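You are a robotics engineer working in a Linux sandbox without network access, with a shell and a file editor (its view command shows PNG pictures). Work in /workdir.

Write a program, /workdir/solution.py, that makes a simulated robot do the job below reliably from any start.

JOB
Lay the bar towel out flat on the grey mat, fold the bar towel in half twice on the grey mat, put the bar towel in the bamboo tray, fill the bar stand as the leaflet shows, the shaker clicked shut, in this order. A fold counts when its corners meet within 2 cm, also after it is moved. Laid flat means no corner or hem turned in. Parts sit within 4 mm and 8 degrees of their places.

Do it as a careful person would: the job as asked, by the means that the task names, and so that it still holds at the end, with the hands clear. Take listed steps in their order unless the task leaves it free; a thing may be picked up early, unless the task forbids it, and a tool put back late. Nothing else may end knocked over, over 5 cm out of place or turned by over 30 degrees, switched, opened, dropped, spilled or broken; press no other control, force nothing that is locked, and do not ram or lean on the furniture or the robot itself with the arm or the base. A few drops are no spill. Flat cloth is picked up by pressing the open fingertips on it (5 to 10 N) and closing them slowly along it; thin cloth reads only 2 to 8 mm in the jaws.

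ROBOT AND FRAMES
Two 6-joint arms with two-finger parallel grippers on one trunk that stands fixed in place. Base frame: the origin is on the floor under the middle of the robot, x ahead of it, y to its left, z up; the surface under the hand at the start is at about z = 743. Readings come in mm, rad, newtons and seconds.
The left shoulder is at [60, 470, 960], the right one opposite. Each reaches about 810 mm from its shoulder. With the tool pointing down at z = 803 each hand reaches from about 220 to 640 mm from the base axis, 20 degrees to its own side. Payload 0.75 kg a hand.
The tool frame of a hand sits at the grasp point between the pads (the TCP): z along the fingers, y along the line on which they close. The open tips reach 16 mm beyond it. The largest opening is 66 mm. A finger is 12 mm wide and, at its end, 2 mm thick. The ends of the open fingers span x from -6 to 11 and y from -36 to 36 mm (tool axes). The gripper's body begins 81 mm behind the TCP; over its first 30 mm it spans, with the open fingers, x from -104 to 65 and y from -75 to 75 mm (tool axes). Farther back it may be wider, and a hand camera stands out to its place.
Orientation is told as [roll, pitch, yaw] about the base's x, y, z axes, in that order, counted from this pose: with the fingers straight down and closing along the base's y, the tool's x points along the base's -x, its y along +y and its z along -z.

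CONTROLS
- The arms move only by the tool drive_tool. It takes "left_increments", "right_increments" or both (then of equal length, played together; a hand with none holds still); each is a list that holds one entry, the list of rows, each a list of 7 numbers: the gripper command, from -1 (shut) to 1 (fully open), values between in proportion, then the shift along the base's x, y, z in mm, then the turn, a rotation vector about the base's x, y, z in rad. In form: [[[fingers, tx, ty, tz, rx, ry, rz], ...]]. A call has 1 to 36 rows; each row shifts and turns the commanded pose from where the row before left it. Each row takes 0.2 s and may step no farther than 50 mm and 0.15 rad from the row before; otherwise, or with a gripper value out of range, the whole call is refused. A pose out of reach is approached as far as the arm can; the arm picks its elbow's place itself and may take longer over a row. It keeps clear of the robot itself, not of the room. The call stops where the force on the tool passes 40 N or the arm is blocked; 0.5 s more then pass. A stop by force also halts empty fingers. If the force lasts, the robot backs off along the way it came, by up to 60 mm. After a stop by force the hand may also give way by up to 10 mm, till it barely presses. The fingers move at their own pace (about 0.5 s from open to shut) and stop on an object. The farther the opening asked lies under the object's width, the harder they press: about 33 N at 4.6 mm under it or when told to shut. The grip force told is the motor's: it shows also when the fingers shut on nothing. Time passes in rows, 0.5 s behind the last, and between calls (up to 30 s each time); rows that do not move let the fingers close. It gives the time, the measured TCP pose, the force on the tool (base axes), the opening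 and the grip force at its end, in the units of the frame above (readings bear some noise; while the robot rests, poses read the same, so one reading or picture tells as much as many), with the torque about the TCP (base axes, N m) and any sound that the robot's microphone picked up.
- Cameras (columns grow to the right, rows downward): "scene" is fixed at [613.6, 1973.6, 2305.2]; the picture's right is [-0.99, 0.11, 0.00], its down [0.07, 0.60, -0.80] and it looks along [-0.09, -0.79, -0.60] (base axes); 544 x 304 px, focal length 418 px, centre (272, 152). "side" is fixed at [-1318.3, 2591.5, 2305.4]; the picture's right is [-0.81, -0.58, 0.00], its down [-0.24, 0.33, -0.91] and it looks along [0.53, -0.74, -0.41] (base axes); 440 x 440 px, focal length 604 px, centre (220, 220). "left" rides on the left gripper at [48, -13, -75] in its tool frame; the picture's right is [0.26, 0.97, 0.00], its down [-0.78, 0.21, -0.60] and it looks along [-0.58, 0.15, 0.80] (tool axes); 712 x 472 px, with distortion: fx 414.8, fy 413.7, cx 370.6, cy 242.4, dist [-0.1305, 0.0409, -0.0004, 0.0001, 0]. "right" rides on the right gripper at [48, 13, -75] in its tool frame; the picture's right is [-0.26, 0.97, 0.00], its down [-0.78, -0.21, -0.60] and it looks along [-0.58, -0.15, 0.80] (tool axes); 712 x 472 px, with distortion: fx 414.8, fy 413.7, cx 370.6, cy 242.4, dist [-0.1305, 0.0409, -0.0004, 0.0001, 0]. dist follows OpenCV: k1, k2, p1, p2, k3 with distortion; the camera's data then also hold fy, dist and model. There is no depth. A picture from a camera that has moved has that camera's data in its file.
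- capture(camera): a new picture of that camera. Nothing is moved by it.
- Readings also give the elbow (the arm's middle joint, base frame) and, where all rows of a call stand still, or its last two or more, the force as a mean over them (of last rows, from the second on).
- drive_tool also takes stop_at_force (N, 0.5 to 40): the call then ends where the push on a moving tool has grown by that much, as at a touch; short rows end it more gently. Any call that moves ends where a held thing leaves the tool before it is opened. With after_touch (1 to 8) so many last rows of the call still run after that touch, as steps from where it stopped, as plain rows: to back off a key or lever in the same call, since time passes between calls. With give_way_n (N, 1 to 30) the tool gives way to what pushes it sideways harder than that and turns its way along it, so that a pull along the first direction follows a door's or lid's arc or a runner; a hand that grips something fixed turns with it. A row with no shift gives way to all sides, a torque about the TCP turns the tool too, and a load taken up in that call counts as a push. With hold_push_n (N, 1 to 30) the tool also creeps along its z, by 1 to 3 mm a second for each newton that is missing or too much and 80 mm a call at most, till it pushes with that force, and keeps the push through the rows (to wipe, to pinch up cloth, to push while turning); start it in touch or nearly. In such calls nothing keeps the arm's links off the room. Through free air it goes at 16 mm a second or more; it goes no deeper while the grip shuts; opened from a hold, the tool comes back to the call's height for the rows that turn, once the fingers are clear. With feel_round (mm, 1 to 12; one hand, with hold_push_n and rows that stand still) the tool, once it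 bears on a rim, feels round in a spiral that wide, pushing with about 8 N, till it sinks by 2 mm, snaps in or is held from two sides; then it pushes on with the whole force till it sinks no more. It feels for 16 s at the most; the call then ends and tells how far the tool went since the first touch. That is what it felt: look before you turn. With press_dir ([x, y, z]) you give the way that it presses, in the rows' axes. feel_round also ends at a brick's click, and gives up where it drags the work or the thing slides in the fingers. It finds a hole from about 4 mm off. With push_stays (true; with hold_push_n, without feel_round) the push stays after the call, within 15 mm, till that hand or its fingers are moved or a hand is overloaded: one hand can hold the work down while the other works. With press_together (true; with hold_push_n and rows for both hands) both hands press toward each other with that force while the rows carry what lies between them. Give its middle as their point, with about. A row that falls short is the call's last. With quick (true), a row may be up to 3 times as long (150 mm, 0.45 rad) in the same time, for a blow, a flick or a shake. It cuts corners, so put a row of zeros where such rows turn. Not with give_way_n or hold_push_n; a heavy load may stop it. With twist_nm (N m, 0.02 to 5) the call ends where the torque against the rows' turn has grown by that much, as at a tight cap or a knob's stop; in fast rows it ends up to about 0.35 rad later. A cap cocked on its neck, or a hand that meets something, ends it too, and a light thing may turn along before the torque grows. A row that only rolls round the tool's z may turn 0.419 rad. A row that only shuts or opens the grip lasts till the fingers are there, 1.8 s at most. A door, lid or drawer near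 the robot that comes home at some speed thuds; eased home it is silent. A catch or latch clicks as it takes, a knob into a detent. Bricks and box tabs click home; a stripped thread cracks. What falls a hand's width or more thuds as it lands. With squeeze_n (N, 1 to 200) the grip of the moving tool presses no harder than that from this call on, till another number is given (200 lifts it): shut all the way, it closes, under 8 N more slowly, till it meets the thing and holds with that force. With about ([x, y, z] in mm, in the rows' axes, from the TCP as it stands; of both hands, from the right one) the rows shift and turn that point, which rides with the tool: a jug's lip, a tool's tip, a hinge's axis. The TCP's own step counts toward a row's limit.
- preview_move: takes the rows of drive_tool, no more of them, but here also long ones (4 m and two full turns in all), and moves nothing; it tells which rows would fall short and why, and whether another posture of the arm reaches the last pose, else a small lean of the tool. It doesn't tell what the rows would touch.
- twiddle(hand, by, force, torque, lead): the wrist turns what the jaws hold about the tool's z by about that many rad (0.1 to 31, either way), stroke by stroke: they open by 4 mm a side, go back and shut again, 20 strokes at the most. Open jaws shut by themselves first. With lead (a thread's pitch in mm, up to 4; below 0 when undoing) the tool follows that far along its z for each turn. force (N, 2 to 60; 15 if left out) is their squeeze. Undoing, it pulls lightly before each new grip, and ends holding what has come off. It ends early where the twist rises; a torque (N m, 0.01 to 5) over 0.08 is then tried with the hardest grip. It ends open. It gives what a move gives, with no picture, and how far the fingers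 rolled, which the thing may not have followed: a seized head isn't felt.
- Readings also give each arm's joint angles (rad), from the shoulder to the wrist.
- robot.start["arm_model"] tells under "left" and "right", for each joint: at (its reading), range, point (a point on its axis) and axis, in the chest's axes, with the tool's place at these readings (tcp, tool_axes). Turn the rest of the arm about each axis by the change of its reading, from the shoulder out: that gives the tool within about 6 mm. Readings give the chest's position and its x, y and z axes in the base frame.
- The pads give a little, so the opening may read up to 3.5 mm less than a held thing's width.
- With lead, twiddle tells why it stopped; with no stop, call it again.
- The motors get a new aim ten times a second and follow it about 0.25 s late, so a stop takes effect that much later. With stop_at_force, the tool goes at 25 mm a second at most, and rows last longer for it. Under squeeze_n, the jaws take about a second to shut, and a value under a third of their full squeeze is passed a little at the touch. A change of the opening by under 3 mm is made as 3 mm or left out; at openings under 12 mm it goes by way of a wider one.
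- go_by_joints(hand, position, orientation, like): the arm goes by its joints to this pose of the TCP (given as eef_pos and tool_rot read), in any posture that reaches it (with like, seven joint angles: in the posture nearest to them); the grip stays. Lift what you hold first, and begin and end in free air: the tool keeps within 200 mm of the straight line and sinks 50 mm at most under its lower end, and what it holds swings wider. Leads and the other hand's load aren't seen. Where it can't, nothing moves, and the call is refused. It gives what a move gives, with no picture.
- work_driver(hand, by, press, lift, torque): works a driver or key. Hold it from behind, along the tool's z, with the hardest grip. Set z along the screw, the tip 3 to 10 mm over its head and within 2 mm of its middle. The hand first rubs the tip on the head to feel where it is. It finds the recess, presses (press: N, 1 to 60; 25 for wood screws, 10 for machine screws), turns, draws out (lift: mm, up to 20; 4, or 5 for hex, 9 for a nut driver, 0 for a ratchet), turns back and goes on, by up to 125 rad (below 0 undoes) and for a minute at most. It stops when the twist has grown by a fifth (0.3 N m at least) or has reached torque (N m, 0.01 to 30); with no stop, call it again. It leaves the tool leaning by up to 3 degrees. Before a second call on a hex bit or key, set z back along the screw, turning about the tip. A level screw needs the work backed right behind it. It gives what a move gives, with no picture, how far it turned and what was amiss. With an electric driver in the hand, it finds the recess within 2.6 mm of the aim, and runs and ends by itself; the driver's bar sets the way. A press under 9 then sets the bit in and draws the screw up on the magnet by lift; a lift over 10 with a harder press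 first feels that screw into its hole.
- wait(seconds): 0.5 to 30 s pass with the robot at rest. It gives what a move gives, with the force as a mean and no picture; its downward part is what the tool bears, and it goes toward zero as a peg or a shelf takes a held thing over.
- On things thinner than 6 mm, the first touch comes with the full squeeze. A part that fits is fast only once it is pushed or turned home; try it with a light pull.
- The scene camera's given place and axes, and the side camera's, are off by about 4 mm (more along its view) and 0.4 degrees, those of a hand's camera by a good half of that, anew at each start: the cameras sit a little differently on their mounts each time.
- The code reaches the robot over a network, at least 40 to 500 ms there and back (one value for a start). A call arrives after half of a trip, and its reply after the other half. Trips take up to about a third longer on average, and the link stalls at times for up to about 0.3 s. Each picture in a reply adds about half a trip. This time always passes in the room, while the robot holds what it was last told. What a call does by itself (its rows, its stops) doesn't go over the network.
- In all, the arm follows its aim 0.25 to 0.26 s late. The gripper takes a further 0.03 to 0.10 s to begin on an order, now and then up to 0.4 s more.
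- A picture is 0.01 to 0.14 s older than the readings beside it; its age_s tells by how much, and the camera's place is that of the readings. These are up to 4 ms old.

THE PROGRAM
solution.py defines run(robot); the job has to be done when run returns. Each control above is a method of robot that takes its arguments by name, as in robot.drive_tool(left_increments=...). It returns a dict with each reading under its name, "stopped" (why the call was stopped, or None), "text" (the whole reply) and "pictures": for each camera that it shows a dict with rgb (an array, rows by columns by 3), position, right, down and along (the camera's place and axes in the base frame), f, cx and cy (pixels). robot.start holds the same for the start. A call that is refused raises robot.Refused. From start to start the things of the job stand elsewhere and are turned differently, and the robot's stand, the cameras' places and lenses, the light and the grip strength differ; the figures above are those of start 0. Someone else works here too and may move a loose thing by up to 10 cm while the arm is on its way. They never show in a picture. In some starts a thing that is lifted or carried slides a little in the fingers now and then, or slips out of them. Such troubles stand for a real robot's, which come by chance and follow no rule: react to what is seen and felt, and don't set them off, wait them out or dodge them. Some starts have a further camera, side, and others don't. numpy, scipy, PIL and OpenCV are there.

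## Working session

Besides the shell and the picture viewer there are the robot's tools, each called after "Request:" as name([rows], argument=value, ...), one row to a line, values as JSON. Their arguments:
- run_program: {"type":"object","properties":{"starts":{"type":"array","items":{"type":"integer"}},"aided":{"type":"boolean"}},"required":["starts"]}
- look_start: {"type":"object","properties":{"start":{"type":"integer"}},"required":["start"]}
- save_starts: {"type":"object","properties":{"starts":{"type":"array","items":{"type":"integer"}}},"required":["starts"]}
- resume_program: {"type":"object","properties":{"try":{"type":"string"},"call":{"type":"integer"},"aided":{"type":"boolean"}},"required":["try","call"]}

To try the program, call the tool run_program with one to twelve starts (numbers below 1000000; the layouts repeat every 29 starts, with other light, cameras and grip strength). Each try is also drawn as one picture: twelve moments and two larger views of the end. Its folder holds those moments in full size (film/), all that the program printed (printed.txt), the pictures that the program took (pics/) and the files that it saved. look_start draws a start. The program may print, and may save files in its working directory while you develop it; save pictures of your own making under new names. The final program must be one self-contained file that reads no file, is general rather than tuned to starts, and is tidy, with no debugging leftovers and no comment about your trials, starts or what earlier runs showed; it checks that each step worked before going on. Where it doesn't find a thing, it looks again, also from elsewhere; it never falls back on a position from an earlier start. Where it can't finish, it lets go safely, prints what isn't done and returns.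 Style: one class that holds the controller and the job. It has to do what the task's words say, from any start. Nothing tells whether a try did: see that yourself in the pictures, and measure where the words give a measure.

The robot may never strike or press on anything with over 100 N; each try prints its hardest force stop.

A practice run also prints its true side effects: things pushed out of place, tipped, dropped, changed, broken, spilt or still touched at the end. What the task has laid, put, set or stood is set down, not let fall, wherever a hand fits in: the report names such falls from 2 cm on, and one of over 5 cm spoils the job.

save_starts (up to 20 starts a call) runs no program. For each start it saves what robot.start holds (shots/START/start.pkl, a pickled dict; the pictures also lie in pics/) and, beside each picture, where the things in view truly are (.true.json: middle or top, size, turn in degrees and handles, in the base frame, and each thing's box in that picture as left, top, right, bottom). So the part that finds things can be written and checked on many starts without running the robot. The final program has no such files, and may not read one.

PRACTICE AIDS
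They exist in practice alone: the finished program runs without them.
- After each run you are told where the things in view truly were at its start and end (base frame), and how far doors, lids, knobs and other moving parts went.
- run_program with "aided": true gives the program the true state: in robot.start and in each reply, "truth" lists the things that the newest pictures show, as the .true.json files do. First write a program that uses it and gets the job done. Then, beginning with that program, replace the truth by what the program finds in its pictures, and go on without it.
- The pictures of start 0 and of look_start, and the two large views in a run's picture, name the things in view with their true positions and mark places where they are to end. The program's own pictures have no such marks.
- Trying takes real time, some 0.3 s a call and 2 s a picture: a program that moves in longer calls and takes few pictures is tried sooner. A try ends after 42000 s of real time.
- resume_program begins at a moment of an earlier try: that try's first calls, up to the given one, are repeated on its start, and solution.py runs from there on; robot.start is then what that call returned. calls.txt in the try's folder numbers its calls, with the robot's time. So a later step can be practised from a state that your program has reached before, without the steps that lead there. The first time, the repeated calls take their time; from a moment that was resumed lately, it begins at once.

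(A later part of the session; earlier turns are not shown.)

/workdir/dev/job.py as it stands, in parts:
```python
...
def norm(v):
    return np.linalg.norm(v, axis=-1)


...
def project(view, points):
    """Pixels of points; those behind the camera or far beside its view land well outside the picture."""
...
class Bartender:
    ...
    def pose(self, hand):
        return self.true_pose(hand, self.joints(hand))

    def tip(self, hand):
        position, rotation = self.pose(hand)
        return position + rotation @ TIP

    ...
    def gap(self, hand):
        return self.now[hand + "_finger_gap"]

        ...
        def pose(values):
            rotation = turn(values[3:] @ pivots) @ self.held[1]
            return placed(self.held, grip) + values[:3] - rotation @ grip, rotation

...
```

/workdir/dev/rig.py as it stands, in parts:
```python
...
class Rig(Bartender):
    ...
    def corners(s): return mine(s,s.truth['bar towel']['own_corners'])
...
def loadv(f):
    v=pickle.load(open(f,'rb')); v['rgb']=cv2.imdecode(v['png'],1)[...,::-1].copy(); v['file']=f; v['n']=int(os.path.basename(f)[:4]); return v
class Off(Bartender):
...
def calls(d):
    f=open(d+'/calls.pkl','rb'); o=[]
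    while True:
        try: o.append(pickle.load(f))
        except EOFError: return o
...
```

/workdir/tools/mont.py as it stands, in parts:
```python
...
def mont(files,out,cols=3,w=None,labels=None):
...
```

```bash
cd /workdir && cat src/60_bar.py; cat dev/rig.py; head -60 dev/ex.py
```

```text
    # ------------------------------------------------------------------ filling the stand

    def room(self, points, skip=()):
        """How far points stay from the robot's beam, the tray's rim and the bar things, also while they rise.

        The low rim needs only half as much room as the rest.
        """
        gaps = [np.maximum(points[:, 0] - BEAM_X, points[:, 2] - BEAM_Z).min()]
        if self.tray is not None:
            beside = np.abs((np.abs((points - self.tray[0]) @ self.tray[1])[:, :2] - TRAY_HALF - 3).max(1)) - 3
            gaps.append(2 * np.maximum(beside, points[:, 2] - TRAY_RIM_Z).min())
        if self.stand is not None:
            local = (points - self.stand[:3]) @ turn(self.stand[3] * UP)
            gaps.append(np.c_[np.abs(local[:, :2]) - STAND_HALF, local[:, 2]].max(1).min())
        for name, foot in self.parts.items():
            if name not in skip:
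                local = points - foot
                gaps.append((np.c_[local[:, 2], norm(local[:, :2])][:, None] - PROFILES[name]).max(2).min())
        return min(gaps)

    def seat(self, name):
        """Where a part's foot belongs."""
        if name in SITS_ON:
            top = self.parts[SITS_ON[name]] + PROFILES[SITS_ON[name]][-1, 0] * UP
        else:
            top = self.stand[:3] + HOLES[name][0] * compass(self.stand[3])
        return top - GRIPS[name][1] * UP

    def route(self, name, lean, first, last):
        """Poses that carry a part, clear of the others, from over its place to over its seat."""
        foot, seat = self.parts[name], self.seat(name)
        asides = wrap(last - self.outward("left", seat)), wrap(first - self.outward("left", foot))
        position, rotation = grip_pose(name, 0, 0, lean)
        shape = np.r_[hand_shape(grip_width(name)), (ring(-10, PROFILES[name][:, 1].max())[0] - position) @ rotation]
        level, stations = seat[2] + GRIPS[name][1] + 25, []
        for place, aside in zip(np.linspace(seat, foot, 20), np.linspace(*asides, 20)):
            stations.append([place, self.outward("left", place) + aside])
            while self.room(placed(self.aloft("left", *grip_pose(name, at_height(place, level), stations[-1][1], lean)),
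                                   shape), [name]) < 14:
                level += 10
            for station in stations[-2:]:
                station[0] = at_height(station[0], level)
        return [self.aloft("left", *grip_pose(name, place, heading, lean)) for place, heading in stations[::-1]]

    def plan_move(self, name, twist=None):
        """The lean and the two headings of a grip that best clears the other parts; it may have to turn the part."""
        hand = hand_shape(min(grip_width(name) + 16, FULL_OPENING))
        shaker = ["tin", "dome", "cap"] if name in SITS_ON else [name]

        def merit(place, heading, lean, skip):
            pose = grip_pose(name, place, heading, lean)
            postures = [self.reach("left", raised(pose, rise)) for rise in (-10, 30, 70)]
            if any(joints is None or abs(joints[5]) > 2.8 for joints in postures) or np.ptp(postures, axis=0).max() > 1:
                return -np.inf
            room, stretch = self.room(placed(pose, hand), skip), norm(placed(pose, -200 * UP) - self.shoulder("left"))
            return (min(room, 14) + min(room, 30) / 8 - max(stretch - 560, 0) / 10
                    - wrap(heading - self.outward("left", place)) ** 2 / 2)

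        plans = []
        headings = np.radians(np.arange(0, 360, 10))
        for lean in np.arange(0.0, 0.75, 0.1):
            taking = np.array([merit(self.parts[name], heading - (twist or 0), lean, [name]) for heading in headings])
            for i, heading in enumerate(headings):
                first = taking.argmax() if twist is None else i
                total = taking[first] + merit(self.seat(name), heading, lean, shaker) - 8 * lean
                plans.append((total, lean, headings[first] - (twist or 0), heading))
        total, *plan = max(plans)
        self.say('plan', name, total, np.degrees(plan))  #DBG
        if total == -np.inf:
            raise Trouble(f"the {name} cannot be brought to its place")
        return plan

    def look_over(self, place, heading, lean):
        """A picture from the empty left hand, over a place and higher than all the parts."""
        self.opening["left"] = FULL_OPENING
        self.swing({"left": self.aloft("left", at_height(place, OVER_BAR_Z), attitude(heading, lean))})
        return self.look("left")

    def look_down_at(self, target, heading, lean):
        return self.look_over(target - (30 + (OVER_BAR_Z - target[2]) * np.tan(lean)) * compass(heading), heading, lean)

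    def check_part(self, name, view):
        foot, quality = self.fit_part([view], name, self.parts[name])
        self.say('check', name, foot - self.parts[name], quality, self.off(name, foot), self.tr(name).get('tilt'))  #DBG
        if quality < GOOD_FIT:
            raise Trouble(f"the {name} is not where it should be")
        self.parts[name] = foot

    def check_stand(self, name, heading, lean):
        """Find the stand's exact place, with the hand held as it will work at a part's seat. Tells the view."""
        for aside, lean in ((0, lean), (1.2, 0.1), (-1.2, 0.1)):
            view = self.look_down_at(at_height(self.seat(name), STAND_Z), heading + aside, lean)
            stand, quality = self.fit_stand([view], self.stand)
            self.say('stand', (stand - self.stand) * [1, 1, 1, 100], stand[2], quality)  #DBG
            if quality > GOOD_FIT:
                break
        else:
            raise Trouble("the stand is not where it was")
        for seated in self.seated:
            self.parts[seated] = self.parts[seated] + (stand - self.stand)[:3]
        self.stand = stand
        return view

    def label_turn(self):
        """Look at the bottle from all round. Tells how far to turn it for its label to face the stand's front."""
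        headings = self.outward("left", self.parts["bottle"]) + np.array([-2.3, -0.9, 0.9, 2.3])
        views = [self.look_over(self.parts["bottle"] - 150 * compass(heading), heading, 0.25) for heading in headings]
        self.say('label', np.degrees(wrap(self.see_label(views) - self.mat_yaw - np.radians(self.tr('bottle')['yaw'] - 90))))  #DBG
        return wrap(self.stand[3] - np.pi / 2 - self.see_label(views))

    def levers(self, point):
        """How a point of the left tool moves with each joint."""
        position, rotation, points, axes = self.chain("left", self.joints("left"))
        return np.cross(axes, position + rotation @ point - points)

    def lower(self, point, target, gate, least):
        """Lower a point of the left tool toward a target till something bears it, or it is at the least height.

        Waist and wrist, which have little play, keep it over the target, with most care at the height of the gate.
        Tells the height that is left.
        """
        for _ in range(40):
            miss = target - placed(self.pose("left"), point)
            self.say('   lower', -miss, 0, self.force('left'))  #DBG
            if self.force("left")[2] > TOUCH_FORCE or -miss[2] < least + 1:
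                break
            drop = np.clip((-miss[2] - gate) / 3, 3.5, 10)
            if 0 < -miss[2] - gate < 7 and norm(miss[:2]) > 0.9:
                drop = 1.5
            joints = self.reach("left", raised(self.pose("left"), -drop), self.joints("left"))
            if joints is None:
                raise Trouble("the left hand is at the end of its reach")
            joints += np.linalg.pinv(self.levers(point)[:, :2].T * [1, 0, 0, 0, 1, 0]) @ (0.7 * miss[:2])
            if self.follow({"left": [joints]}):
                raise Trouble("the left hand was stopped on its way down")
        return -miss[2]

    def holds_part(self):
        return self.gap("left") > self.opening["left"] + 2

    def take_part(self, name, heading, lean):
        """Grip a part after a last look at it, and note its pose in the tool frame."""
        self.check_part(name, self.look_down_at(self.parts[name] + GRIPS[name][0] / 2 * UP, heading, lean))
        foot, height = self.parts[name], GRIPS[name][0]
        position, rotation = grip_pose(name, foot, heading, lean)
        self.opening["left"] = grip_width(name) + 16
        self.glide({"left": [self.aloft("left", at_height(position, OVER_BAR_Z), rotation)]}, 20)
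        for rise in (0, 3):
            self.glide({"left": [(position + 35 * UP, rotation)]}, 20)
            if self.lower(PAD, foot + (height + rise) * UP, 0, 0) > 6:
                raise Trouble(f"the fingers did not get down to the {name}")
            self.set_fingers(["left"], grip_width(name) - 10, 5)
            self.say('grip', self.gap('left'), grip_width(name))  #DBG
            if self.gap("left") < grip_width(name) + 5:
                break
            self.set_fingers(["left"], grip_width(name) + 16, 2)
        if abs(self.gap("left") - grip_width(name)) > 5:
            raise Trouble(f"the fingers missed the {name}")
        position, rotation = self.pose("left")
        foot = (foot - position) @ rotation
        self.held = foot - [0, (foot + height * rotation[2])[1], 0], rotation.T

    def carry_part(self, name, poses):
        """Lift a part gently, and lead it through poses."""
        for path, step in ((poses[:1], 10), (poses[1:], 25)):
            if self.glide({"left": path}, step) or not self.holds_part():
                raise Trouble(f"the {name} slipped or was stopped on its way")

    def press(self, point, force):
        """Press straight down with a point of the left tool, and let up again."""
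        joints, bend = self.joints("left"), -force * self.levers(point)[:, 2] / 1000 * JOINT_GIVE
        slack = np.clip(self.slack["left"] + bend / JOINT_PLAY, -1, 1) - self.slack["left"]
        self.drive({"left": increments([self.aim_of("left", joints + part * bend, self.slack["left"] + part * slack)
                                        for part in (0, 0.25, 0.5, 0.75, 1, 1, 1, 1, 0.5, 0)])})
        self.say('press', force, placed(self.pose('left'), point) - placed(self.true_pose('left', joints), point), self.now['left_contact_force'], self.clicks, self.now['stopped'])  #DBG

    def click_home(self, point):
        """Press ever harder with a point of the left tool till a click is heard. Tells whether it was."""
        for force in (10, 17, 23, 28, 33):
            if not self.clicks:
                self.press(point, force)
        return self.clicks > 0

    def close_cap(self, heading, lean):
        """Press the cap home with the shut fingertips, as it would slide in a grip."""
        top, rotation, tip = self.parts["cap"] + PROFILES["cap"][-1, 0] * UP, attitude(heading, lean), lowest_tip(lean)
        self.set_fingers(["left"], 0, 3)
        self.glide({"left": [(top + 20 * UP - rotation @ tip, rotation)]}, 10)
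        done = abs(self.lower(tip, top, 0, -10)) < 7 and self.click_home(tip)
        self.clear_hand()
        if not done:
            raise Trouble("the cap does not click shut")

    def hover(self, name, place, rotation):
        """Hold a part over a place and see from two sides how it sits in the fingers. Tells the views."""
        self.glide({"left": [(place + 32 * UP - rotation @ self.held[0], rotation)]}, 15)
        views = [self.side_view(place), self.look("left")]
        self.fit_held(name, views)
        return views

    def set_down(self, name, place, depth, rotation):
        """Lower a held part, upright, to a place at some depth under a rim. Tells the height that is left."""
        tilt = np.cross(rotation @ self.held[1][:, 2], UP)
        plain, upright = ((place - way @ self.held[0], way) for way in (rotation, turn(tilt) @ rotation))
        tilted = name != "cap" or norm(tilt) > 0.1
        pose = upright if tilted and self.in_reach("left", upright, (-5, depth + 20)) else plain
        self.glide({"left": [raised(pose, depth + 20)]}, 15)
        return self.lower(self.held[0], place, depth, -12)

    def insert(self, name, rotation):
        """Set a held part into its seat; where it meets the rim, lift it and try a little aside."""
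        depth, self.clicks = GRIPS[name][1], 0
        for aside in ((0, 0), (0, 0), (-2.5, 0), (2.5, 0), (0, 2.5), (0, -2.5)):
            views = self.hover(name, self.seat(name) + depth * UP, rotation)
            if name == "cap":
                foot, quality = self.fit_part(views, "dome", self.parts["dome"], 3)
                self.say('refit', foot - self.parts["dome"], quality, self.off("dome", foot))  #DBG
                if quality > GOOD_FIT:
                    self.parts["dome"] = foot
            height = self.set_down(name, self.seat(name) + at_height(rotation[:, :2] @ aside, 0), depth, rotation)
            self.say('height', 0, height, self.clicks)  #DBG
            if not self.holds_part():
                break
            if height < 6 and (name != "dome" or self.click_home(self.held[0])):
                return
        raise Trouble(f"the {name} did not go into its place")

    def put_back(self, name, route):
        nearest = np.argmin([norm((pose[0] - self.pose("left")[0])[:2]) for pose in route])
        if nearest:
            self.carry_part(name, route[nearest::-1])
        self.hover(name, self.parts[name], route[0][1])
        self.set_down(name, self.parts[name], 0, route[0][1])

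    def move_part(self, name):
        """Bring a part to its seat, and see that it is there. If it does not go in, it is put back."""
        lean, first, last = self.plan_move(name, self.label_turn() if name == "bottle" else None)
        view = self.check_stand(name, last, lean)
        if name in SITS_ON:
            self.check_part(SITS_ON[name], view)
        self.take_part(name, first, lean)
        self.mark('held' + name)  #DBG
        route = self.route(name, lean, first, last)
        try:
            self.carry_part(name, route)
            self.insert(name, attitude(last, lean))
        except Trouble:
            if self.holds_part():
                self.put_back(name, route)
            raise
        self.release_part()
        self.parts[name] = self.seat(name)
        if name in HOLES:
            self.check_part(name, self.check_stand(name, last, lean))
            if norm((self.parts[name] - self.seat(name))[:2]) > 10:
                raise Trouble(f"the {name} does not sit in its hole")
        elif not self.clicks:
            self.close_cap(last, lean)
        self.seated.append(name)

    def clear_hand(self):
        """Raise the left hand over all the parts."""
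        position, rotation = self.pose("left")
        if position[2] < OVER_BAR_Z - 10:
            self.glide({"left": [self.aloft("left", at_height(position, OVER_BAR_Z), rotation)]}, 15)

    def release_part(self):
        self.set_fingers(["left"], min(self.gap("left") + 16 + 10 * (not self.holds_part()), FULL_OPENING), 4)
        self.clear_hand()
        self.swing({"right": self.resting_pose("right")})

    def fill_stand(self):
        for _ in range(BAR_TRIES):
            missing = self.survey_bar()
            try:
                for name in list(GRIPS)[len(self.seated):]:
                    if name in missing or "stand" in missing:
                        raise Trouble(f"the {' and the '.join(missing)} cannot be found")
                    self.move_part(name)
                return
            except Trouble as trouble:
                self.say('Trouble:', trouble, self.now['stopped'], self.pose('left')[0])  #DBG
                reason = trouble
                self.release_part()
        raise reason
import os
os.environ['OMP_NUM_THREADS']='1'; os.environ['OPENBLAS_NUM_THREADS']='1'
import sys,pickle,time,traceback,re,glob
from job import *
cv2.setNumThreads(1)
np.set_printoptions(precision=1,suppress=True,linewidth=220)
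def mine(b,p): return (np.array(p,float)-b.truth['grey mat']['top'])@turn(-b.mat_yaw*UP)+b.mat
class Tap:
    def __init__(s,robot,rig): s._r=robot; s._g=rig; s.start=robot.start; s.Refused=robot.Refused
    def __getattr__(s,n):
        def f(**k):
            t=time.time(); o=getattr(s._r,n)(**k); g=s._g; g.n+=1
            if n!='capture': pickle.dump((g.n,n,k,{a:b for a,b in o.items() if a not in('truth','pictures','text')}),open('calls.pkl','ab'))
            if o.get('truth'): g.truth.update({x['name']:x for x in o['truth']})
            if n!='capture' and 'time' in o:
                hs=[h for h in HANDS if h+'_increments' in k]
                snd=[l for l in o['text'].split('\n') if re.search('sound|heard|click|thud|short|felt|feel',l)]
                print(g.n,n,{a:b for a,b in k.items() if 'incr' not in a},'t',o['time'],'real',round(time.time()-t),*[(h[0],len(k[h+'_increments'][0]),o[h+'_eef_pos'],o[h+'_contact_force'],o[h+'_finger_gap']) for h in hs],o['stopped'] or '',snd or '',file=g.calls,flush=True)
            return o
        return f
class Rig(Bartender):
    def __init__(s,robot,state=None):
        s.n=0; s.truth={x['name']:x for x in robot.start.get('truth',[])}
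        s.out=open('out.txt','w'); s.calls=open('moves.txt','w'); os.makedirs('v',exist_ok=True)
        s.start_no=int(re.search(r'start(\d+)',os.getcwd()).group(1))
        if state:
            s.__dict__.update(pickle.load(open(state,'rb'))); s.robot=Tap(robot,s); s.now=robot.start if 'left_eef_pos' in robot.start else s.now
        else: super().__init__(Tap(robot,s))
        pickle.dump((s.n,'start',{},{a:b for a,b in s.now.items() if a not in('truth','pictures','text')}),open('calls.pkl','wb'))
    def say(s,*a): print(f'[{s.n}]',*[np.round(x,2) if isinstance(x,float) else x for x in a],file=s.out,flush=True)
    def state(s): return {k:v for k,v in s.__dict__.items() if k not in('robot','out','calls')}
    def mark(s,name):
        pickle.dump(s.state(),open(f'state_{s.n}_{name}.pkl','wb')); s.say('MARK',name,'t',s.now.get('time'))
    def look(s,hand):
        v=super().look(hand); w={k:x for k,x in v.items() if k!='rgb'}; w['png']=cv2.imencode('.jpg',v['rgb'][...,::-1],[1,97,cv2.IMWRITE_JPEG_SAMPLING_FACTOR,cv2.IMWRITE_JPEG_SAMPLING_FACTOR_444])[1]; w['truth']=dict(s.truth)
        pickle.dump(w,open(f'v/{s.n:04d}_{hand}.pkl','wb')); v['n']=s.n; return v
    def corners(s): return mine(s,s.truth['bar towel']['own_corners'])
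    def tw(s):
        t=s.truth.get('bar towel')
        if t: s.say('   TRUE',np.round(s.corners()-s.mat).astype(int).tolist(),t['lies_open'],t['top_z'],{k:v for k,v in t.items() if k not in('name','centre','corners','own_corners','lies_open','top_z','box')} or '')
def loadv(f):
    v=pickle.load(open(f,'rb')); v['rgb']=cv2.imdecode(v['png'],1)[...,::-1].copy(); v['file']=f; v['n']=int(os.path.basename(f)[:4]); return v
class Off(Bartender):
    def __init__(s,f):
        if os.path.isdir(f): f=sorted(glob.glob(f+'/state_*.pkl'),key=os.path.getmtime)[-1]
        s.__dict__.update(pickle.load(open(f,'rb')))
    def say(s,*a): print(*a)
    def tw(s): pass
    def mark(s,n): pass
def _tr(s,name): return [t for n,t in s.truth.items() if n.endswith(name)][0]
def _foot(s,name):
    t=_tr(s,name); return mine(s,t['centre'])-PROFILES[name][-1,0]/2*UP
def _off(s,name,foot):
    try: return foot-_foot(s,name)
    except Exception: return ''
for c in (Rig,Off): c.tr=_tr; c.foot=_foot; c.off=_off
def calls(d):
    f=open(d+'/calls.pkl','rb'); o=[]
    while True:
        try: o.append(pickle.load(f))
        except EOFError: return o
Off.corners=Rig.corners
from rig import *
def go(main,state=None):
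    def run(robot):
        b=Rig(robot,state(robot) if callable(state) else state)
        try: main(b)
        except Exception: b.say(traceback.format_exc()[-700:])
        b.mark('end')
    return run
def st(run,name):
    def f(robot):
        s=int(re.search(r'start(\d+)',os.getcwd()).group(1))
        return sorted(glob.glob(f'/workdir/runs/{run}_start{s}/state_*_{name}.pkl'))[-1]
    return f
def overview(b,hands=HANDS):
    g={}
    for h in hands:
        R=attitude(-SIDE[h]*1.57,0.0)
        p=b.mat+[-70,SIDE[h]*310,340]
        while b.reach(h,(p,R)) is None: p=p+[0,SIDE[h]*8,-3]
        g[h]=(p,R)
    b.opening={h:66 for h in HANDS}
    b.swing(g)
    vs=[b.see_towel(b.look(h)) for h in hands]; b.tw(); return vs
def tc(b): return b.corners()
def down(b,h,p,heading=None):
    heading=b.outward(h,p) if heading is None else heading
    q,R=b.touch_pose(h,at_height(p,744),heading)
    b.swing({h:(q+60*UP,R)}); b.glide({h:[(q+4*UP,R)]},25)
def hold(b,h,p,n=14):
    b.opening[h]=40; down(b,h,p); b.drive({h:np.zeros((4,6))},hold_push_n=n,press_dir=[0,0,-1],push_stays=True)
def wipe(b,h,p,q,n=2,w=0):
    b.opening[h]=w; down(b,h,p); b.drive({h:np.zeros((3,6))},hold_push_n=n,press_dir=[0,0,-1])
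    e,R=b.touch_pose(h,at_height(q,b.tip(h)[2]),b.outward(h,q))
    b.glide({h:[(e,R)]},15,hold_push_n=n,press_dir=[0,0,-1]); b.say('wiped',b.tip(h)-q,b.force(h)); b.shift([h],50*UP)
def spread(b,hands,w,n=4):
    ramp=np.r_[[0]*4,np.arange(8,w,8),w,w]
    b.drive({h:np.zeros((len(ramp),6)) for h in hands},{h:ramp for h in hands},hold_push_n=n,press_dir=[0,0,-1])
def closeups(b,idx):
    cs=tc(b)
    for h,i in idx: b.look_at(h,cs[i],b.outward(h,cs[i]),200)
def runno(): return int(re.search(r'runs/(\d+)',os.getcwd()).group(1))
def sv(b,n):
    views,pts=b.survey_mat(); m,a,s=rectangle(pts); b.say('RECT',n,m-b.mat,bearing(a[:,0]),s,len(pts)); b.mark(n); return views,m,a,s
def peek(b,h,target,heading,d=300):
    v=b.look_at(h,target,heading,d); b.tw(); return v
def edge_pinch(b,h,edge,inward,bite=36,w=50,roll=0.05,push=8,layers=2):
    side=np.sign(inward[1]); heading=bearing(inward)-side*np.pi/2
    point=at_height(edge+(bite-w/2)*inward,744.5)
    p,R=b.touch_pose(h,point,heading); T=turn(roll*np.cross(inward,UP))
    b.come_down({h:(point+T@(p-point),T@R)},w)
    ramp=np.r_[[w]*4,np.arange(w-8,2,-8),0,0]
    rows=np.outer(-np.diff(ramp,prepend=w)/2,np.r_[inward,0,0,0])
    if b.drive({h:rows},{h:ramp},hold_push_n=push,press_dir=[0,0,-1]): b.say('resend'); b.set_fingers([h],0,3)
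    b.say('edge',b.gap(h),b.tip(h)-edge)
def tipped(b,h,tip,rot):
    axis=np.cross(compass(b.outward(h,tip)),UP)*[1,0.0,1]
    for t in np.arange(0,1.2,0.04):
        R=turn(t*unit(axis))@rot; p=tip-R@TIP
        if b.reach(h,(p+10*UP,R)) is not None and b.reach(h,(p,R)) is not None: return p,R
def flip(b,m,a,end=148):
```

```bash
cd /workdir && cat tools/tips.py; python3 tools/tips.py '092_*' '097_*' '101_*' 2>&1 | cut -c1-200 | head -150
```

```text
# tips.py GLOB.. : every inspection of a laid towel: per corner (nl nr fl fr) true index, score, true shortfall along diagonal, z
import sys,re,glob,numpy as np
for d in sorted(sum((glob.glob('/workdir/runs/'+g) for g in sys.argv[1:]),[])):
    L=open(d+'/out.txt').read().split('\n'); T=None
    def TT(l): return np.array(eval(l[l.index('[['):l.index(']]')+2]),float)
    for i,l in enumerate(L):
        if 'TRUE' in l: T=TT(l)
        if 'flat?' in l and T is not None:
            sc=eval(l.split('?')[1].rsplit(' ',1)[0]); off=float(l.split()[-1])
            if off>40: continue
            m=T.mean(0); idx=[int(((T-m)@[a,b,0]).argmax()) for a in(-1,1) for b in(1,-1)]
            def short(k):
                o=[j for j in range(4) if j!=k]; P=T[:,:2]; opp=(k+2)%4; p=P[(k+1)%4]+P[(k+3)%4]-P[opp]; u=(p-P[opp]); u/=np.linalg.norm(u); return 463.6-np.linalg.norm(P[k]-P[opp])
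            s='%-8s%4s '%(d[15:].replace('start',''),l[1:l.index(']')])+' '.join('c%d:%3d z%-2d'%(k,c,T[k,2]) for k,c in zip(idx,sc))+' dg02 %2d dg13 %2d'%(short(0),short(1))
            if 'MARK flat' in L[i+1]:
                j=next((j for j in range(i,len(L)) if 'MARK f1' in L[j]),None)
                if j: t=TT(next(x for x in L[j:] if 'TRUE' in x)); s+=' F1 L%s R%s'%((t[idx[2]]-t[idx[0]])[:2].astype(int).tolist(),(t[idx[3]]-t[idx[1]])[:2].astype(int).tolist())
            print(s)
92_105   128 c1: 83 z1  c2: 84 z1  c0: 81 z1  c3: 78 z1  dg02  0 dg13  3 F1 L[-1, 3] R[1, 3]
92_106   121 c1:  7 z8  c2: 80 z1  c0: 88 z3  c3: 84 z1  dg02  8 dg13 15 F1 L[7, 3] R[-2, -4]
92_116   122 c1: 84 z3  c2: 85 z1  c0: 78 z1  c3: 79 z1  dg02 -1 dg13  0 F1 L[4, -2] R[0, -1]
92_117   127 c1: 84 z2  c2: 83 z1  c0: 82 z1  c3: 82 z1  dg02  4 dg13  0 F1 L[2, 0] R[0, 1]
92_118   121 c1: 84 z1  c2: 85 z1  c0: 85 z1  c3: 80 z1  dg02  0 dg13 -1 F1 L[1, 9] R[37, 12]
92_118   285 c0: 65 z18 c3: 80 z0  c1: 82 z11 c2: 82 z5  dg02 34 dg13 37
92_118   317 c1: 87 z1  c2: 84 z1  c0: 81 z1  c3: 86 z10 dg02  0 dg13  5 F1 L[8, 0] R[1, 4]
92_119   161 c3: 76 z2  c0: 82 z1  c2: 82 z1  c1: 85 z1  dg02  1 dg13  3 F1 L[5, -4] R[0, 0]
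92_120   122 c1: 84 z2  c2: 52 z2  c0: 82 z1  c3: 82 z1  dg02  8 dg13  3 F1 L[3, 2] R[0, -1]
92_121   151 c1: 43 z1  c2: 83 z1  c0: 80 z4  c3: 82 z1  dg02  4 dg13  9 F1 L[6, 2] R[-1, 0]
92_122   196 c3: 83 z9  c0: 76 z1  c2: 83 z4  c1: 84 z1  dg02  4 dg13  0 F1 L[2, -3] R[-1, -2]
92_123   121 c1: 87 z1  c2: 64 z1  c0: 83 z1  c3: 85 z1  dg02  6 dg13  0 F1 L[4, -1] R[2, -2]
92_124   170 c3: 81 z3  c0: 87 z2  c2: 83 z11 c1: 86 z1  dg02  8 dg13 -3 F1 L[-23, 3] R[2, 5]
92_124   412 c0: 79 z6  c3: 23 z9  c1: 87 z1  c2: 72 z21 dg02  8 dg13 19 F1 L[2, -3] R[-2, -1]
92_125   143 c1: 84 z1  c2: 84 z1  c0: 79 z1  c3: 80 z1  dg02  2 dg13 -1 F1 L[2, -1] R[2, 0]
97_126   131 c1: 70 z3  c2: 45 z3  c0: 84 z1  c3: 81 z1  dg02 10 dg13 20 F1 L[4, 4] R[-1, 0]
97_127   122 c1: 82 z3  c2: 61 z5  c0: 87 z1  c3: 81 z1  dg02  6 dg13  2 F1 L[3, 0] R[1, -2]
97_128   194 c1: 31 z1  c2: 84 z3  c0: 81 z1  c3: 78 z4  dg02 -2 dg13 13 F1 L[16, 18] R[-2, 3]
97_129   280 c1: 35 z10 c2: 74 z1  c0: 89 z1  c3: 82 z9  dg02  1 dg13 27
97_129   311 c0: 81 z1  c3: 87 z0  c1: 80 z1  c2: 80 z1  dg02 -2 dg13  8 F1 L[-12, -14] R[0, -2]
97_130   299 c3: 85 z1  c0: 87 z1  c2: 81 z1  c1: 83 z1  dg02  2 dg13  1 F1 L[-2, -2] R[2, 1]
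97_131   192 c0: 81 z1  c3: 16 z8  c1: 84 z9  c2: 83 z15 dg02 58 dg13 44
97_131   333 c1: 83 z1  c2: 73 z8  c0: 77 z1  c3: 42 z3  dg02  7 dg13  9 F1 L[2, -3] R[-1, 7]
97_132   140 c1: 87 z5  c2: 79 z6  c0: 84 z1  c3: 81 z1  dg02 -3 dg13  3 F1 L[4, 1] R[1, 5]
97_133   134 c1: 83 z1  c2: 84 z1  c0: 84 z4  c3: 79 z1  dg02  0 dg13 -2 F1 L[1, -2] R[-1, -2]
97_134   123 c1: 41 z9  c2: 85 z1  c0: 85 z1  c3: 82 z1  dg02  3 dg13 12
97_134   155 c0: 19 z6  c3: 89 z3  c1: 80 z1  c2: 81 z1  dg02 -2 dg13 17
97_134   187 c1:-21 z16 c2: 79 z1  c0: 80 z1  c3: 84 z1  dg02 -4 dg13 27
97_134   229 c0: 80 z5  c3: 66 z6  c1: 72 z1  c2: 82 z1  dg02  9 dg13 14
97_134   261 c1: -7 z11 c2: 71 z1  c0: 84 z1  c3: 65 z3  dg02  9 dg13 25
97_134   293 c0: 80 z2  c3:-17 z13 c1: 83 z1  c2: 80 z4  dg02  2 dg13 21
97_134   346 c2: 78 z1  c1: 70 z-2 c3: 75 z13 c0: 84 z4  dg02  2 dg13 25 F1 L[-3, -9] R[4, -8]
97_135   122 c1: 82 z3  c2: 82 z1  c0: 82 z1  c3: 84 z1  dg02  0 dg13  0 F1 L[5, -2] R[-1, -2]
97_135   816 c2: 12 z11 c1: 71 z16 c3: -4 z19 c0: 77 z2  dg02  0 dg13 37
97_135   858 c3:  2 z9  c0:  3 z8  c2: 79 z12 c1: 81 z1  dg02 31 dg13 44
97_135   889 c2: 84 z5  c1: 82 z7  c3:-100 z19 c0: 78 z4  dg02 -1 dg13 23 F1 L[-9, -22] R[-1, -3]
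97_145   122 c1: 82 z1  c2: 82 z1  c0: 81 z1  c3: 82 z1  dg02  8 dg13  0 F1 L[2, -5] R[0, -5]
97_146   122 c1: 85 z3  c2: 58 z13 c0: 87 z1  c3: 81 z1  dg02 18 dg13  6 F1 L[1, 6] R[3, -2]
01_155   122 c1: 83 z3  c2: 54 z2  c0: 85 z1  c3: 81 z2  dg02 11 dg13  4
01_155   163 c0: 78 z3  c3: 84 z2  c1: 84 z1  c2: 78 z9  dg02 -5 dg13  8 F1 L[2, 2] R[19, -2]
01_157   154 c3: 83 z3  c0: 82 z1  c2: 86 z1  c1: 14 z13 dg02  0 dg13 21
01_157   188 c3: 76 z3  c0: 82 z1  c2: 80 z1  c1: 23 z13 dg02 12 dg13 37
01_157   382 c1: 27 z11 c2: 62 z13 c0: 84 z1  c3: 84 z13 dg02  8 dg13 25
01_157   413 c0: 82 z1  c3: 78 z1  c1:  6 z15 c2: 80 z1  dg02  1 dg13 20
01_158   156 c1: 84 z-3 c2: 75 z1  c0: 86 z1  c3: 81 z1  dg02  4 dg13 -1
01_158   267 c3: 87 z2  c0: 82 z1  c2: 79 z8  c1: 87 z7  dg02  7 dg13 -1 F1 L[2, 3] R[1, 4]
01_159   178 c2: 63 z9  c1: 77 z14 c3: 84 z1  c0: 79 z5  dg02 12 dg13 12
01_159   209 c3: 81 z1  c0: 82 z6  c2: 84 z1  c1: 86 z1  dg02  4 dg13  0 F1 L[-2, 0] R[3, 5]
01_174   139 c1: 86 z1  c2: 80 z4  c0: 80 z1  c3: 78 z1  dg02  2 dg13 -1
01_174   181 c0: 28 z12 c3: 79 z1  c1: 83 z2  c2: 79 z1  dg02 10 dg13  0 F1 L[1, 2] R[19, 2]
01_177   340 c2: 46 z1  c1: 78 z1  c3: 86 z1  c0: 67 z12 dg02 13 dg13  8
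01_177   377 c3: 86 z4  c0: 82 z1  c2: 82 z4  c1: 77 z3  dg02 -2 dg13 13
01_179   155 c3: 82 z-2 c0: 85 z-2 c2: 82 z1  c1: 79 z1  dg02  2 dg13 23
01_179   185 c3: 79 z3  c0: 75 z1  c2: 87 z1  c1: 88 z1  dg02 -3 dg13  0 F1 L[1, 3] R[1, 6]
01_180   121 c1: 68 z1  c2: 81 z3  c0: 86 z1  c3: 83 z1  dg02  0 dg13  2
01_180   152 c0: 72 z2  c3: 83 z1  c1: 72 z10 c2: 80 z1  dg02 -1 dg13  5 F1 L[0, -4] R[0, -3]
01_182   211 c1:-26 z1  c2: 81 z1  c0: 84 z8  c3: 53 z1  dg02  2 dg13 14
01_182   302 c2: 82 z1  c1: 35 z9  c3: 79 z8  c0: 86 z7  dg02  4 dg13 18 F1 L[3, 2] R[0, -5]
01_189   140 c1: 60 z1  c2: 76 z1  c0: 84 z1  c3: 87 z5  dg02 12 dg13  2
01_189   171 c0: 64 z12 c3: 81 z1  c1: 82 z6  c2: 75 z2  dg02  0 dg13  3 F1 L[1, 0] R[1, 1]
01_192   136 c1: 81 z2  c2: 78 z4  c0: 81 z1  c3: 83 z1  dg02  0 dg13  5
01_192   168 c0: 86 z7  c3: 84 z2  c1: 89 z1  c2: 78 z2  dg02 -5 dg13  3 F1 L[3, -4] R[2, 0]
```

```bash
cd /workdir && cat tools/inset.py; python3 tools/inset.py '089_*' '090_*' '092_*' '097_*' '101_*' 2>&1 | cut -c1-160 | head -170
```

```text
# inset.py GLOB.. : edge pinches before a lay: true inset/bite of the finger, and the corner's score after the lay
import sys; sys.path[:0]=['/workdir/dev']
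from rig import *
out=[]
for d in sorted(sum((glob.glob('/workdir/runs/'+g) for g in sys.argv[1:]),[])):
    b=Off(d); b.say=lambda *a:0; C=calls(d); L=open(d+'/out.txt').read().split('\n'); V=sorted(glob.glob(d+'/v/*')); T=None; k=0; grasps=0
    for l in L:
        if 'any corner' in l: grasps+=1
        if 'TRUE' in l: T=np.array(eval(l[l.index('[['):l.index(']]')+2]),float)
        if 'flat?' in l:
            k+=1
            if k>1: break
            n=int(l[1:l.index(']')]); sc=eval(l.split('?')[1].rsplit(' ',1)[0])
            for j,h in enumerate(HANDS):
                I=[i for i,c in enumerate(C) if c[0]<n and 'hold_push_n' in c[2] and h+'_increments' in c[2]]
                if not I or round((C[I[-1]][2][h+'_increments'][0][0][0]+1)*33)!=37: continue
                i=I[-1]; v=loadv([f for f in V if int(f.split('/')[-1][:4])<C[i][0]][-1]); b.truth=v['truth']; tc=b.corners()
                b.now=C[i][3]; tip=b.tip(h); R=b.pose(h)[1]; ci=int(norm(tc-tip).argmin())
                c=min(b.see_towel(v)['corners'],key=lambda c:norm(c['point']-tc[ci]))
                b.now=C[i-1][3]; t0=b.tip(h)
                dg=463.6-norm((T[ci]-T[(ci+2)%4])[:2])
                out.append((ci%2,(tip-tc[ci])@c['long'],'%-7s g%d %s c%d in %3.0f>%3.0f bite %3.0f lean %5.2f pre %2.0f z%-2.0f gap %4.1f %3.1f | %3d z%-2d dg %2d'%(d[15:].replace('start',''),grasps,h[0],ci,(t0-tc[ci])@c['long'],(tip-tc[ci])@c['long'],(tip-tc[ci])@c['short'],R[:,2]@c['long'],100*c['score'],tc[ci,2]-743,C[i][3][h+'_finger_gap'],C[i+1][3][h+'_finger_gap'],sc[j],T[ci,2],dg)))
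for o in sorted(out):
    if o[0]: print(o[2])
print([(round(o[1]),int(o[2].split('|')[1].split()[0])) for o in sorted(out) if not o[0]])
97_129  g4 r c3 in  13> 13 bite   9 lean -0.02 pre 61 z19 gap  1.9 1.9 |  82 z-2 dg 89
90_87   g3 r c3 in  14> 14 bite  16 lean -0.01 pre 80 z10 gap  7.3 1.9 |  84 z8  dg 25
97_130  g3 r c3 in  15> 16 bite  18 lean  0.00 pre 86 z1  gap  1.9 1.7 |  53 z15 dg 37
90_101  g1 r c3 in  16> 16 bite  14 lean -0.03 pre 77 z8  gap  2.0 2.0 |  88 z7  dg  9
89_94   g1 l c1 in  16> 16 bite  18 lean -0.00 pre 88 z3  gap  2.0 2.0 |  84 z2  dg -1
97_128  g3 l c1 in  16> 16 bite  21 lean -0.02 pre 83 z1  gap  2.3 1.9 |  31 z1  dg 13
97_146  g1 l c1 in  14> 17 bite  12 lean -0.00 pre 85 z2  gap  0.9 0.9 |  85 z3  dg  6
97_134  g1 l c1 in  16> 17 bite  18 lean  0.00 pre 87 z2  gap  2.4 2.0 |  41 z9  dg 12
89_77   g2 l c1 in  14> 17 bite  12 lean -0.00 pre 89 z2  gap  7.6 2.2 |  85 z1  dg -1
92_118  g1 l c1 in  16> 17 bite  14 lean  0.00 pre 83 z4  gap  3.2 1.8 |  84 z1  dg -1
97_145  g1 l c1 in  18> 18 bite  15 lean  0.05 pre 87 z3  gap  0.9 0.9 |  82 z1  dg  0
90_88   g1 l c1 in  17> 18 bite  10 lean  0.05 pre 86 z2  gap  3.4 0.8 |  76 z6  dg  2
97_127  g1 l c1 in  17> 18 bite  12 lean -0.01 pre 81 z3  gap  1.6 1.1 |  82 z3  dg  2
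90_97   g1 l c1 in  17> 18 bite  15 lean  0.05 pre 89 z3  gap  1.1 1.1 |  76 z7  dg  2
92_121  g2 l c1 in  17> 18 bite  16 lean -0.01 pre 80 z1  gap  4.8 2.1 |  43 z1  dg  9
90_103  g1 l c1 in  16> 18 bite  18 lean  0.07 pre 91 z1  gap  1.5 1.5 |  80 z3  dg  1
92_120  g1 l c1 in  16> 18 bite  20 lean  0.01 pre 85 z4  gap  1.8 1.8 |  84 z2  dg  3
90_96   g1 l c1 in  18> 18 bite  12 lean  0.10 pre 85 z4  gap  3.1 0.7 |  84 z2  dg  0
92_106  g1 l c1 in  17> 19 bite  18 lean  0.01 pre 87 z1  gap  1.5 1.5 |   7 z8  dg 15
89_95   g3 r c1 in  15> 19 bite  17 lean -0.00 pre 89 z1  gap  2.0 2.0 |  77 z14 dg 19
89_76   g1 l c1 in  16> 19 bite  21 lean  0.00 pre 88 z1  gap  2.0 2.0 |  86 z2  dg  0
89_89   g1 l c1 in  20> 19 bite  12 lean  0.11 pre 86 z1  gap  2.4 1.6 |  83 z2  dg -3
90_104  g1 l c1 in  17> 19 bite  17 lean -0.00 pre 85 z1  gap  1.5 1.5 |  83 z4  dg  1
92_116  g1 l c1 in  16> 19 bite  15 lean  0.10 pre 87 z3  gap  1.6 1.6 |  84 z3  dg  0
89_93   g1 l c1 in  17> 19 bite  16 lean  0.02 pre 91 z2  gap  1.7 1.7 |  72 z1  dg  5
90_102  g10 l c3 in  22> 20 bite   3 lean  0.07 pre 66 z12 gap  2.1 1.3 |  79 z1  dg  0
90_91   g1 l c1 in  19> 20 bite   9 lean  0.05 pre 83 z2  gap  3.9 1.8 |  85 z1  dg -1
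92_124  g3 l c3 in  17> 20 bite  17 lean -0.00 pre 86 z4  gap  6.5 1.9 |  81 z3  dg -3
97_133  g1 l c1 in  21> 20 bite   7 lean  0.13 pre 75 z10 gap  8.2 1.8 |  83 z1  dg -2
92_125  g1 l c1 in  20> 21 bite  15 lean  0.10 pre 85 z3  gap  7.6 6.3 |  84 z1  dg -1
92_123  g1 l c1 in  19> 21 bite   6 lean  0.01 pre 85 z2  gap  5.4 1.8 |  87 z1  dg  0
97_135  g1 l c1 in  18> 21 bite  15 lean  0.02 pre 88 z2  gap  0.9 0.9 |  82 z3  dg  0
92_117  g1 l c1 in  17> 22 bite  12 lean  0.06 pre 85 z3  gap  2.0 1.7 |  84 z2  dg  0
92_119  g2 l c3 in  15> 22 bite  16 lean  0.02 pre 80 z1  gap  1.7 1.7 |  76 z2  dg  3
92_105  g1 l c1 in  21> 23 bite  11 lean  0.48 pre 85 z5  gap  8.2 7.6 |  83 z1  dg  3
90_99   g2 l c3 in  16> 23 bite  14 lean  0.01 pre 85 z4  gap  2.9 1.7 |  80 z11 dg  1
89_75   g1 l c1 in  22> 23 bite  16 lean  0.34 pre 80 z3  gap  2.0 2.0 | -20 z11 dg 14
90_100  g2 l c1 in  20> 23 bite  11 lean  0.02 pre 90 z5  gap  8.6 2.2 |  85 z1  dg -5
89_92   g8 r c3 in  21> 23 bite   4 lean -0.01 pre 76 z12 gap  6.1 1.5 |  78 z12 dg 16
97_126  g1 l c1 in  18> 23 bite  13 lean  0.02 pre 87 z1  gap  2.8 1.0 |  70 z3  dg 20
90_90   g5 l c3 in  22> 25 bite  19 lean  0.26 pre 82 z11 gap  1.6 1.6 |  13 z16 dg 46
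97_132  g1 l c1 in  21> 26 bite  12 lean  0.16 pre 81 z5  gap  1.5 1.5 |  87 z5  dg  3
89_74   g1 l c1 in  20> 28 bite  19 lean  0.08 pre 83 z11 gap  2.0 2.0 |  83 z1  dg -2
89_98   g1 l c1 in  24> 28 bite  20 lean  0.31 pre 82 z7  gap  8.1 2.2 |  87 z1  dg -1
[(12, 80), (14, 52), (15, 82), (15, 64), (16, 83), (16, 68), (16, 79), (16, 61), (16, 45), (16, 84), (16, 86), (16, 68), (16, 86), (16, 82), (16, 85), (16, 80),
```

```bash
cd /workdir && cat tools/tipv.py; cat tools/pp.py; cat tools/ov.py; ls runs | tail -40 | tr '\n' ' '; df -h /workdir | tail -1
```

```text
# tipv.py run_start:call:k ... crop around true corner k (nl nr fl fr = 0..3) in the inspection that ends at call
import sys; sys.path[:0]=['/workdir/dev','/workdir/tools']
from rig import *; from mont import mont
ims=[];L=[]
for a in sys.argv[1:]:
    r,n,k=a.split(':'); r='/workdir/runs/'+r.zfill(len(r)+3-r.index('_')).replace('_','_start'); n=int(n); k=int(k)
    fs=[f for f in sorted(glob.glob(r+'/v/*')) if int(f.split('/')[-1][:4])<=n]; v=loadv(fs[-4+k]); b=Off(r); b.truth=v['truth']; T=b.corners()
    i=((T-T.mean(0))@[(-1,-1,1,1)[k],(1,-1,1,-1)[k],0]).argmax(); c=T[i]+unit(T.mean(0)-T[i])*20
    u=project(v,c[None])[0].astype(int); im=cv2.copyMakeBorder(v['rgb'][...,::-1].copy(),100,100,100,100,0)
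    p=project(v,T[i][None])[0]+100; cv2.circle(im,tuple(p.astype(int)),1,(0,255,0),-1)
    ims.append(cv2.resize(im[u[1]+30:u[1]+170,u[0]+30:u[0]+170][::-1,::-1],None,fx=2,fy=2,interpolation=cv2.INTER_CUBIC)); L.append(a+' c%d'%i)
mont(ims,'/workdir/view/a.jpg',5,260,L)
# pp.py cols width run_startS:n[,n..] ...
import sys; sys.path[:0]=['/workdir/dev','/workdir/tools']
from rig import *; from mont import mont
ims=[];L=[]
for a in sys.argv[3:]:
    r,ns=a.split(':'); r=r.replace('_','_start')
    for n in ns.split(','):
        for f in glob.glob(f'/workdir/runs/{r}/v/{int(n):04d}*'):
            ims.append(loadv(f)['rgb'][::-1,::-1,::-1].copy()); L.append(f.split('start')[1][:-4])
mont(ims,'/workdir/view/a.jpg',int(sys.argv[1]),int(sys.argv[2]),L)
# ov.py RUN : one-line-ish overview per start
import sys,re,glob,numpy as np
for d in sorted(glob.glob(f'/workdir/runs/{sys.argv[1]}_start*')):
    o=[];T=None
    for l in open(d+'/out.txt'):
        m=re.match(r'\[(\d+)\] +(.*)',l.rstrip())
        if not m:
            if 'Error' in l: o.append(l.strip())
            continue
        n,t=m[1],m[2]
        if t.startswith('TRUE'): T=np.array(eval(t[5:t.index(']]')+2])); op=t[t.index(']]')+2:].split()[0]
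        D=lambda: int(np.linalg.norm(T[:,None,:2]-T[None,:,:2],axis=-1).max()) if T is not None else -1
        if t.startswith('any corner'): o.append(f'{n}:A{t.split()[3]}')
        elif t.startswith('end len'): o.append('t%d'%float(t.split()[2]))
        elif t.startswith('flap'): o.append('W'+t.split()[1])
        elif t.startswith('MARK laid'): o.append('L')
        elif t.startswith('MARK flat'): o.append(f'{n}:FLAT({op if T is not None else ""})')
        elif t.startswith('short'): o.append(f'{n}:d{D()}{t[6:].replace(" ","")}')
        elif t.startswith('Trouble'): o.append(f'{n}!'+' '.join(t.split(':')[1].replace('the ','').split()[-5:])+'!')
        elif t.startswith(('DONE','TOWEL FAILED','BAR DONE')): o.append(t[:12]+'\n   ')
    print(d.split('start')[1],' '.join(o).strip())
092_start125 093_start124 094_start124 095_start124 096_start124 097_start126 097_start127 097_start128 097_start129 097_start130 097_start131 097_start132 097_start133 097_start134 097_start135 097_start145 097_start146 098_start147 098_start148 098_start149 098_start150 098_start151 098_start152 098_start153 098_start154 098_start160 098_start163 099_start124 100_start124 101_start155 101_start157 101_start158 101_start159 101_start174 101_start177 101_start179 101_start180 101_start182 101_start189 101_start192 /dev/vda        252G   12G   70G  15% /
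```

```bash
cd /workdir && cat > tools/heldv.py <<'EOF'
# heldv.py run_start ... : crop round the left hand in the last W view before the first lay, with the true tip in the left tool frame
import sys; sys.path[:0]=['/workdir/dev','/workdir/tools']
from rig import *; from mont import mont
ims=[];Ls=[]
for a in sys.argv[1:]:
    d='/workdir/runs/'+a.zfill(len(a)+3-a.index('_')).replace('_','_start')
    b=Off(d); C=calls(d); L=open(d+'/out.txt').read().split('\n')
    k=next(i for i,l in enumerate(L) if 'flat?' in l); sc=L[k].split('?')[1]
    n=[int(l[1:l.index(']')]) for l in L[:k] if 'flap' in l][-1]; nl=int(L[k][1:L[k].index(']')])
    s=a+sc
    for j,f in enumerate([f for f in sorted(glob.glob(d+'/v/*')) if n<=int(f.split('/')[-1][:4])<nl-12]):
        v=loadv(f); b.truth=v['truth']; T=b.corners(); b.now=[c for c in C if c[0]<v['n']][-1][3]
        p,R=b.pose('left'); i=norm(T-p).argmin(); s+=' c%d %s g%.1f'%(i,((T[i]-p)@R).round(),b.gap('left'))
        if j==0:
            u=project(v,b.tip('left')[None])[0].astype(int); im=cv2.copyMakeBorder(v['rgb'][...,::-1].copy(),300,300,300,300,0)
            cr=im[max(u[1]+260,0):u[1]+340,max(u[0]+260,0):u[0]+340]
            if cr.shape[:2]==(80,80): ims.append(cv2.resize(cr[::-1,::-1],None,fx=3,fy=3,interpolation=cv2.INTER_CUBIC)); Ls.append(a)
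    print(s)
mont(ims,'/workdir/view/a.jpg',5,240,Ls)
EOF
python3 tools/heldv.py 97_128 97_134 92_121 92_106 89_75 101_182 101_157 97_129 89_94 97_146 92_118 97_145 97_127 92_120 89_76 92_116 92_117 97_135 97_133 90_103 90_104 101_174 101_192 97_132 97_126 92_125 92_123 92_105
```

```text
97_128 [31, 84, 81, 78] 6.0 c1 [ 6. -0. 16.] g1.9 c1 [ 6. -0. 16.] g1.9
97_134 [41, 85, 85, 82] 14.0 c1 [ 8. -0. 14.] g2.0 c1 [ 8. -0. 14.] g2.0
92_121 [43, 83, 80, 82] 5.0 c1 [ 9.  0. 12.] g2.1 c1 [ 9.  0. 12.] g2.1
92_106 [7, 80, 88, 84] 9.0 c1 [17.  0. 16.] g1.3 c1 [17.  0. 16.] g1.3
89_75 [-20, 72, 81, 83] 12.0 c1 [22.  1. 15.] g2.0 c1 [22.  1. 15.] g2.0
101_182 [-26, 81, 84, 53] 10.0 c1 [16. -1. 18.] g2.3 c1 [16. -1. 18.] g2.3
101_157 [83, 82, 86, 14] 17.0 c3 [12. -0.  6.] g2.0 c3 [12.  0.  6.] g2.0
97_129 [-1, 82, 55, 83] 60.0 c0 [21. -1. -6.] g1.9 c0 [21. -1. -6.] g1.9
89_94 [84, 89, 79, 80] 2.0 c1 [14. -0.  8.] g1.7 c1 [14. -0.  8.] g1.7
97_146 [85, 58, 87, 81] 13.0 c1 [10. -0.  8.] g0.6 c1 [10. -0.  8.] g0.6
92_118 [84, 85, 85, 80] 2.0 c1 [19.  0.  6.] g1.8 c1 [19.  0.  6.] g1.8
97_145 [82, 82, 81, 82] 9.0 c1 [13. -1.  3.] g0.6 c1 [13. -1.  3.] g0.6
97_127 [82, 61, 87, 81] 10.0 c1 [10. -0.  7.] g1.1 c1 [10. -0.  7.] g1.1
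92_120 [84, 52, 82, 82] 11.0 c1 [13. -1.  2.] g1.8 c1 [13. -1.  2.] g1.8
89_76 [86, 86, 84, 85] 1.0 c1 [16. -0.  7.] g1.7 c1 [16. -0.  7.] g1.7
92_116 [84, 85, 78, 79] 6.0 c1 [16. -1.  5.] g1.6 c1 [16. -1.  5.] g1.6
92_117 [84, 83, 82, 82] 7.0 c1 [13. -1.  7.] g1.7 c1 [13. -1.  7.] g1.7
97_135 [82, 82, 82, 84] 4.0 c1 [15.  0.  3.] g0.6 c1 [15.  0.  3.] g0.6
97_133 [83, 84, 84, 79] 3.0 c1 [ 10. -14.  23.] g1.4 c1 [ 10. -14.  23.] g1.4
90_103 [80, 80, 82, 83] 7.0 c1 [10.  0.  6.] g1.0 c1 [10.  0.  6.] g1.0
90_104 [83, 79, 83, 83] 7.0 c1 [13. -0.  5.] g1.5 c1 [13. -0.  5.] g1.5
101_174 [86, 80, 80, 78] 4.0 c1 [27.  1. 18.] g1.9 c1 [27.  1. 18.] g1.9
101_192 [81, 78, 81, 83] 8.0 c1 [16. -2. -4.] g1.8 c1 [16. -2. -4.] g1.8
97_132 [87, 79, 84, 81] 5.0 c1 [ 23. -10.  11.] g1.5 c1 [ 23. -10.  11.] g1.5
97_126 [70, 45, 84, 81] 12.0 c1 [10. -2.  9.] g0.7 c1 [10. -2.  9.] g0.7 c1 [10. -2.  9.] g0.7
92_125 [84, 84, 79, 80] 5.0 c1 [24.  1. 18.] g1.7 c1 [24.  1. 18.] g1.7
92_123 [87, 64, 83, 85] 11.0 c1 [19. -1. 10.] g1.8 c1 [19. -1. 10.] g1.8
92_105 [83, 84, 81, 78] 6.0 c1 [23. -1.  4.] g1.7 c1 [23. -1.  4.] g1.7
```

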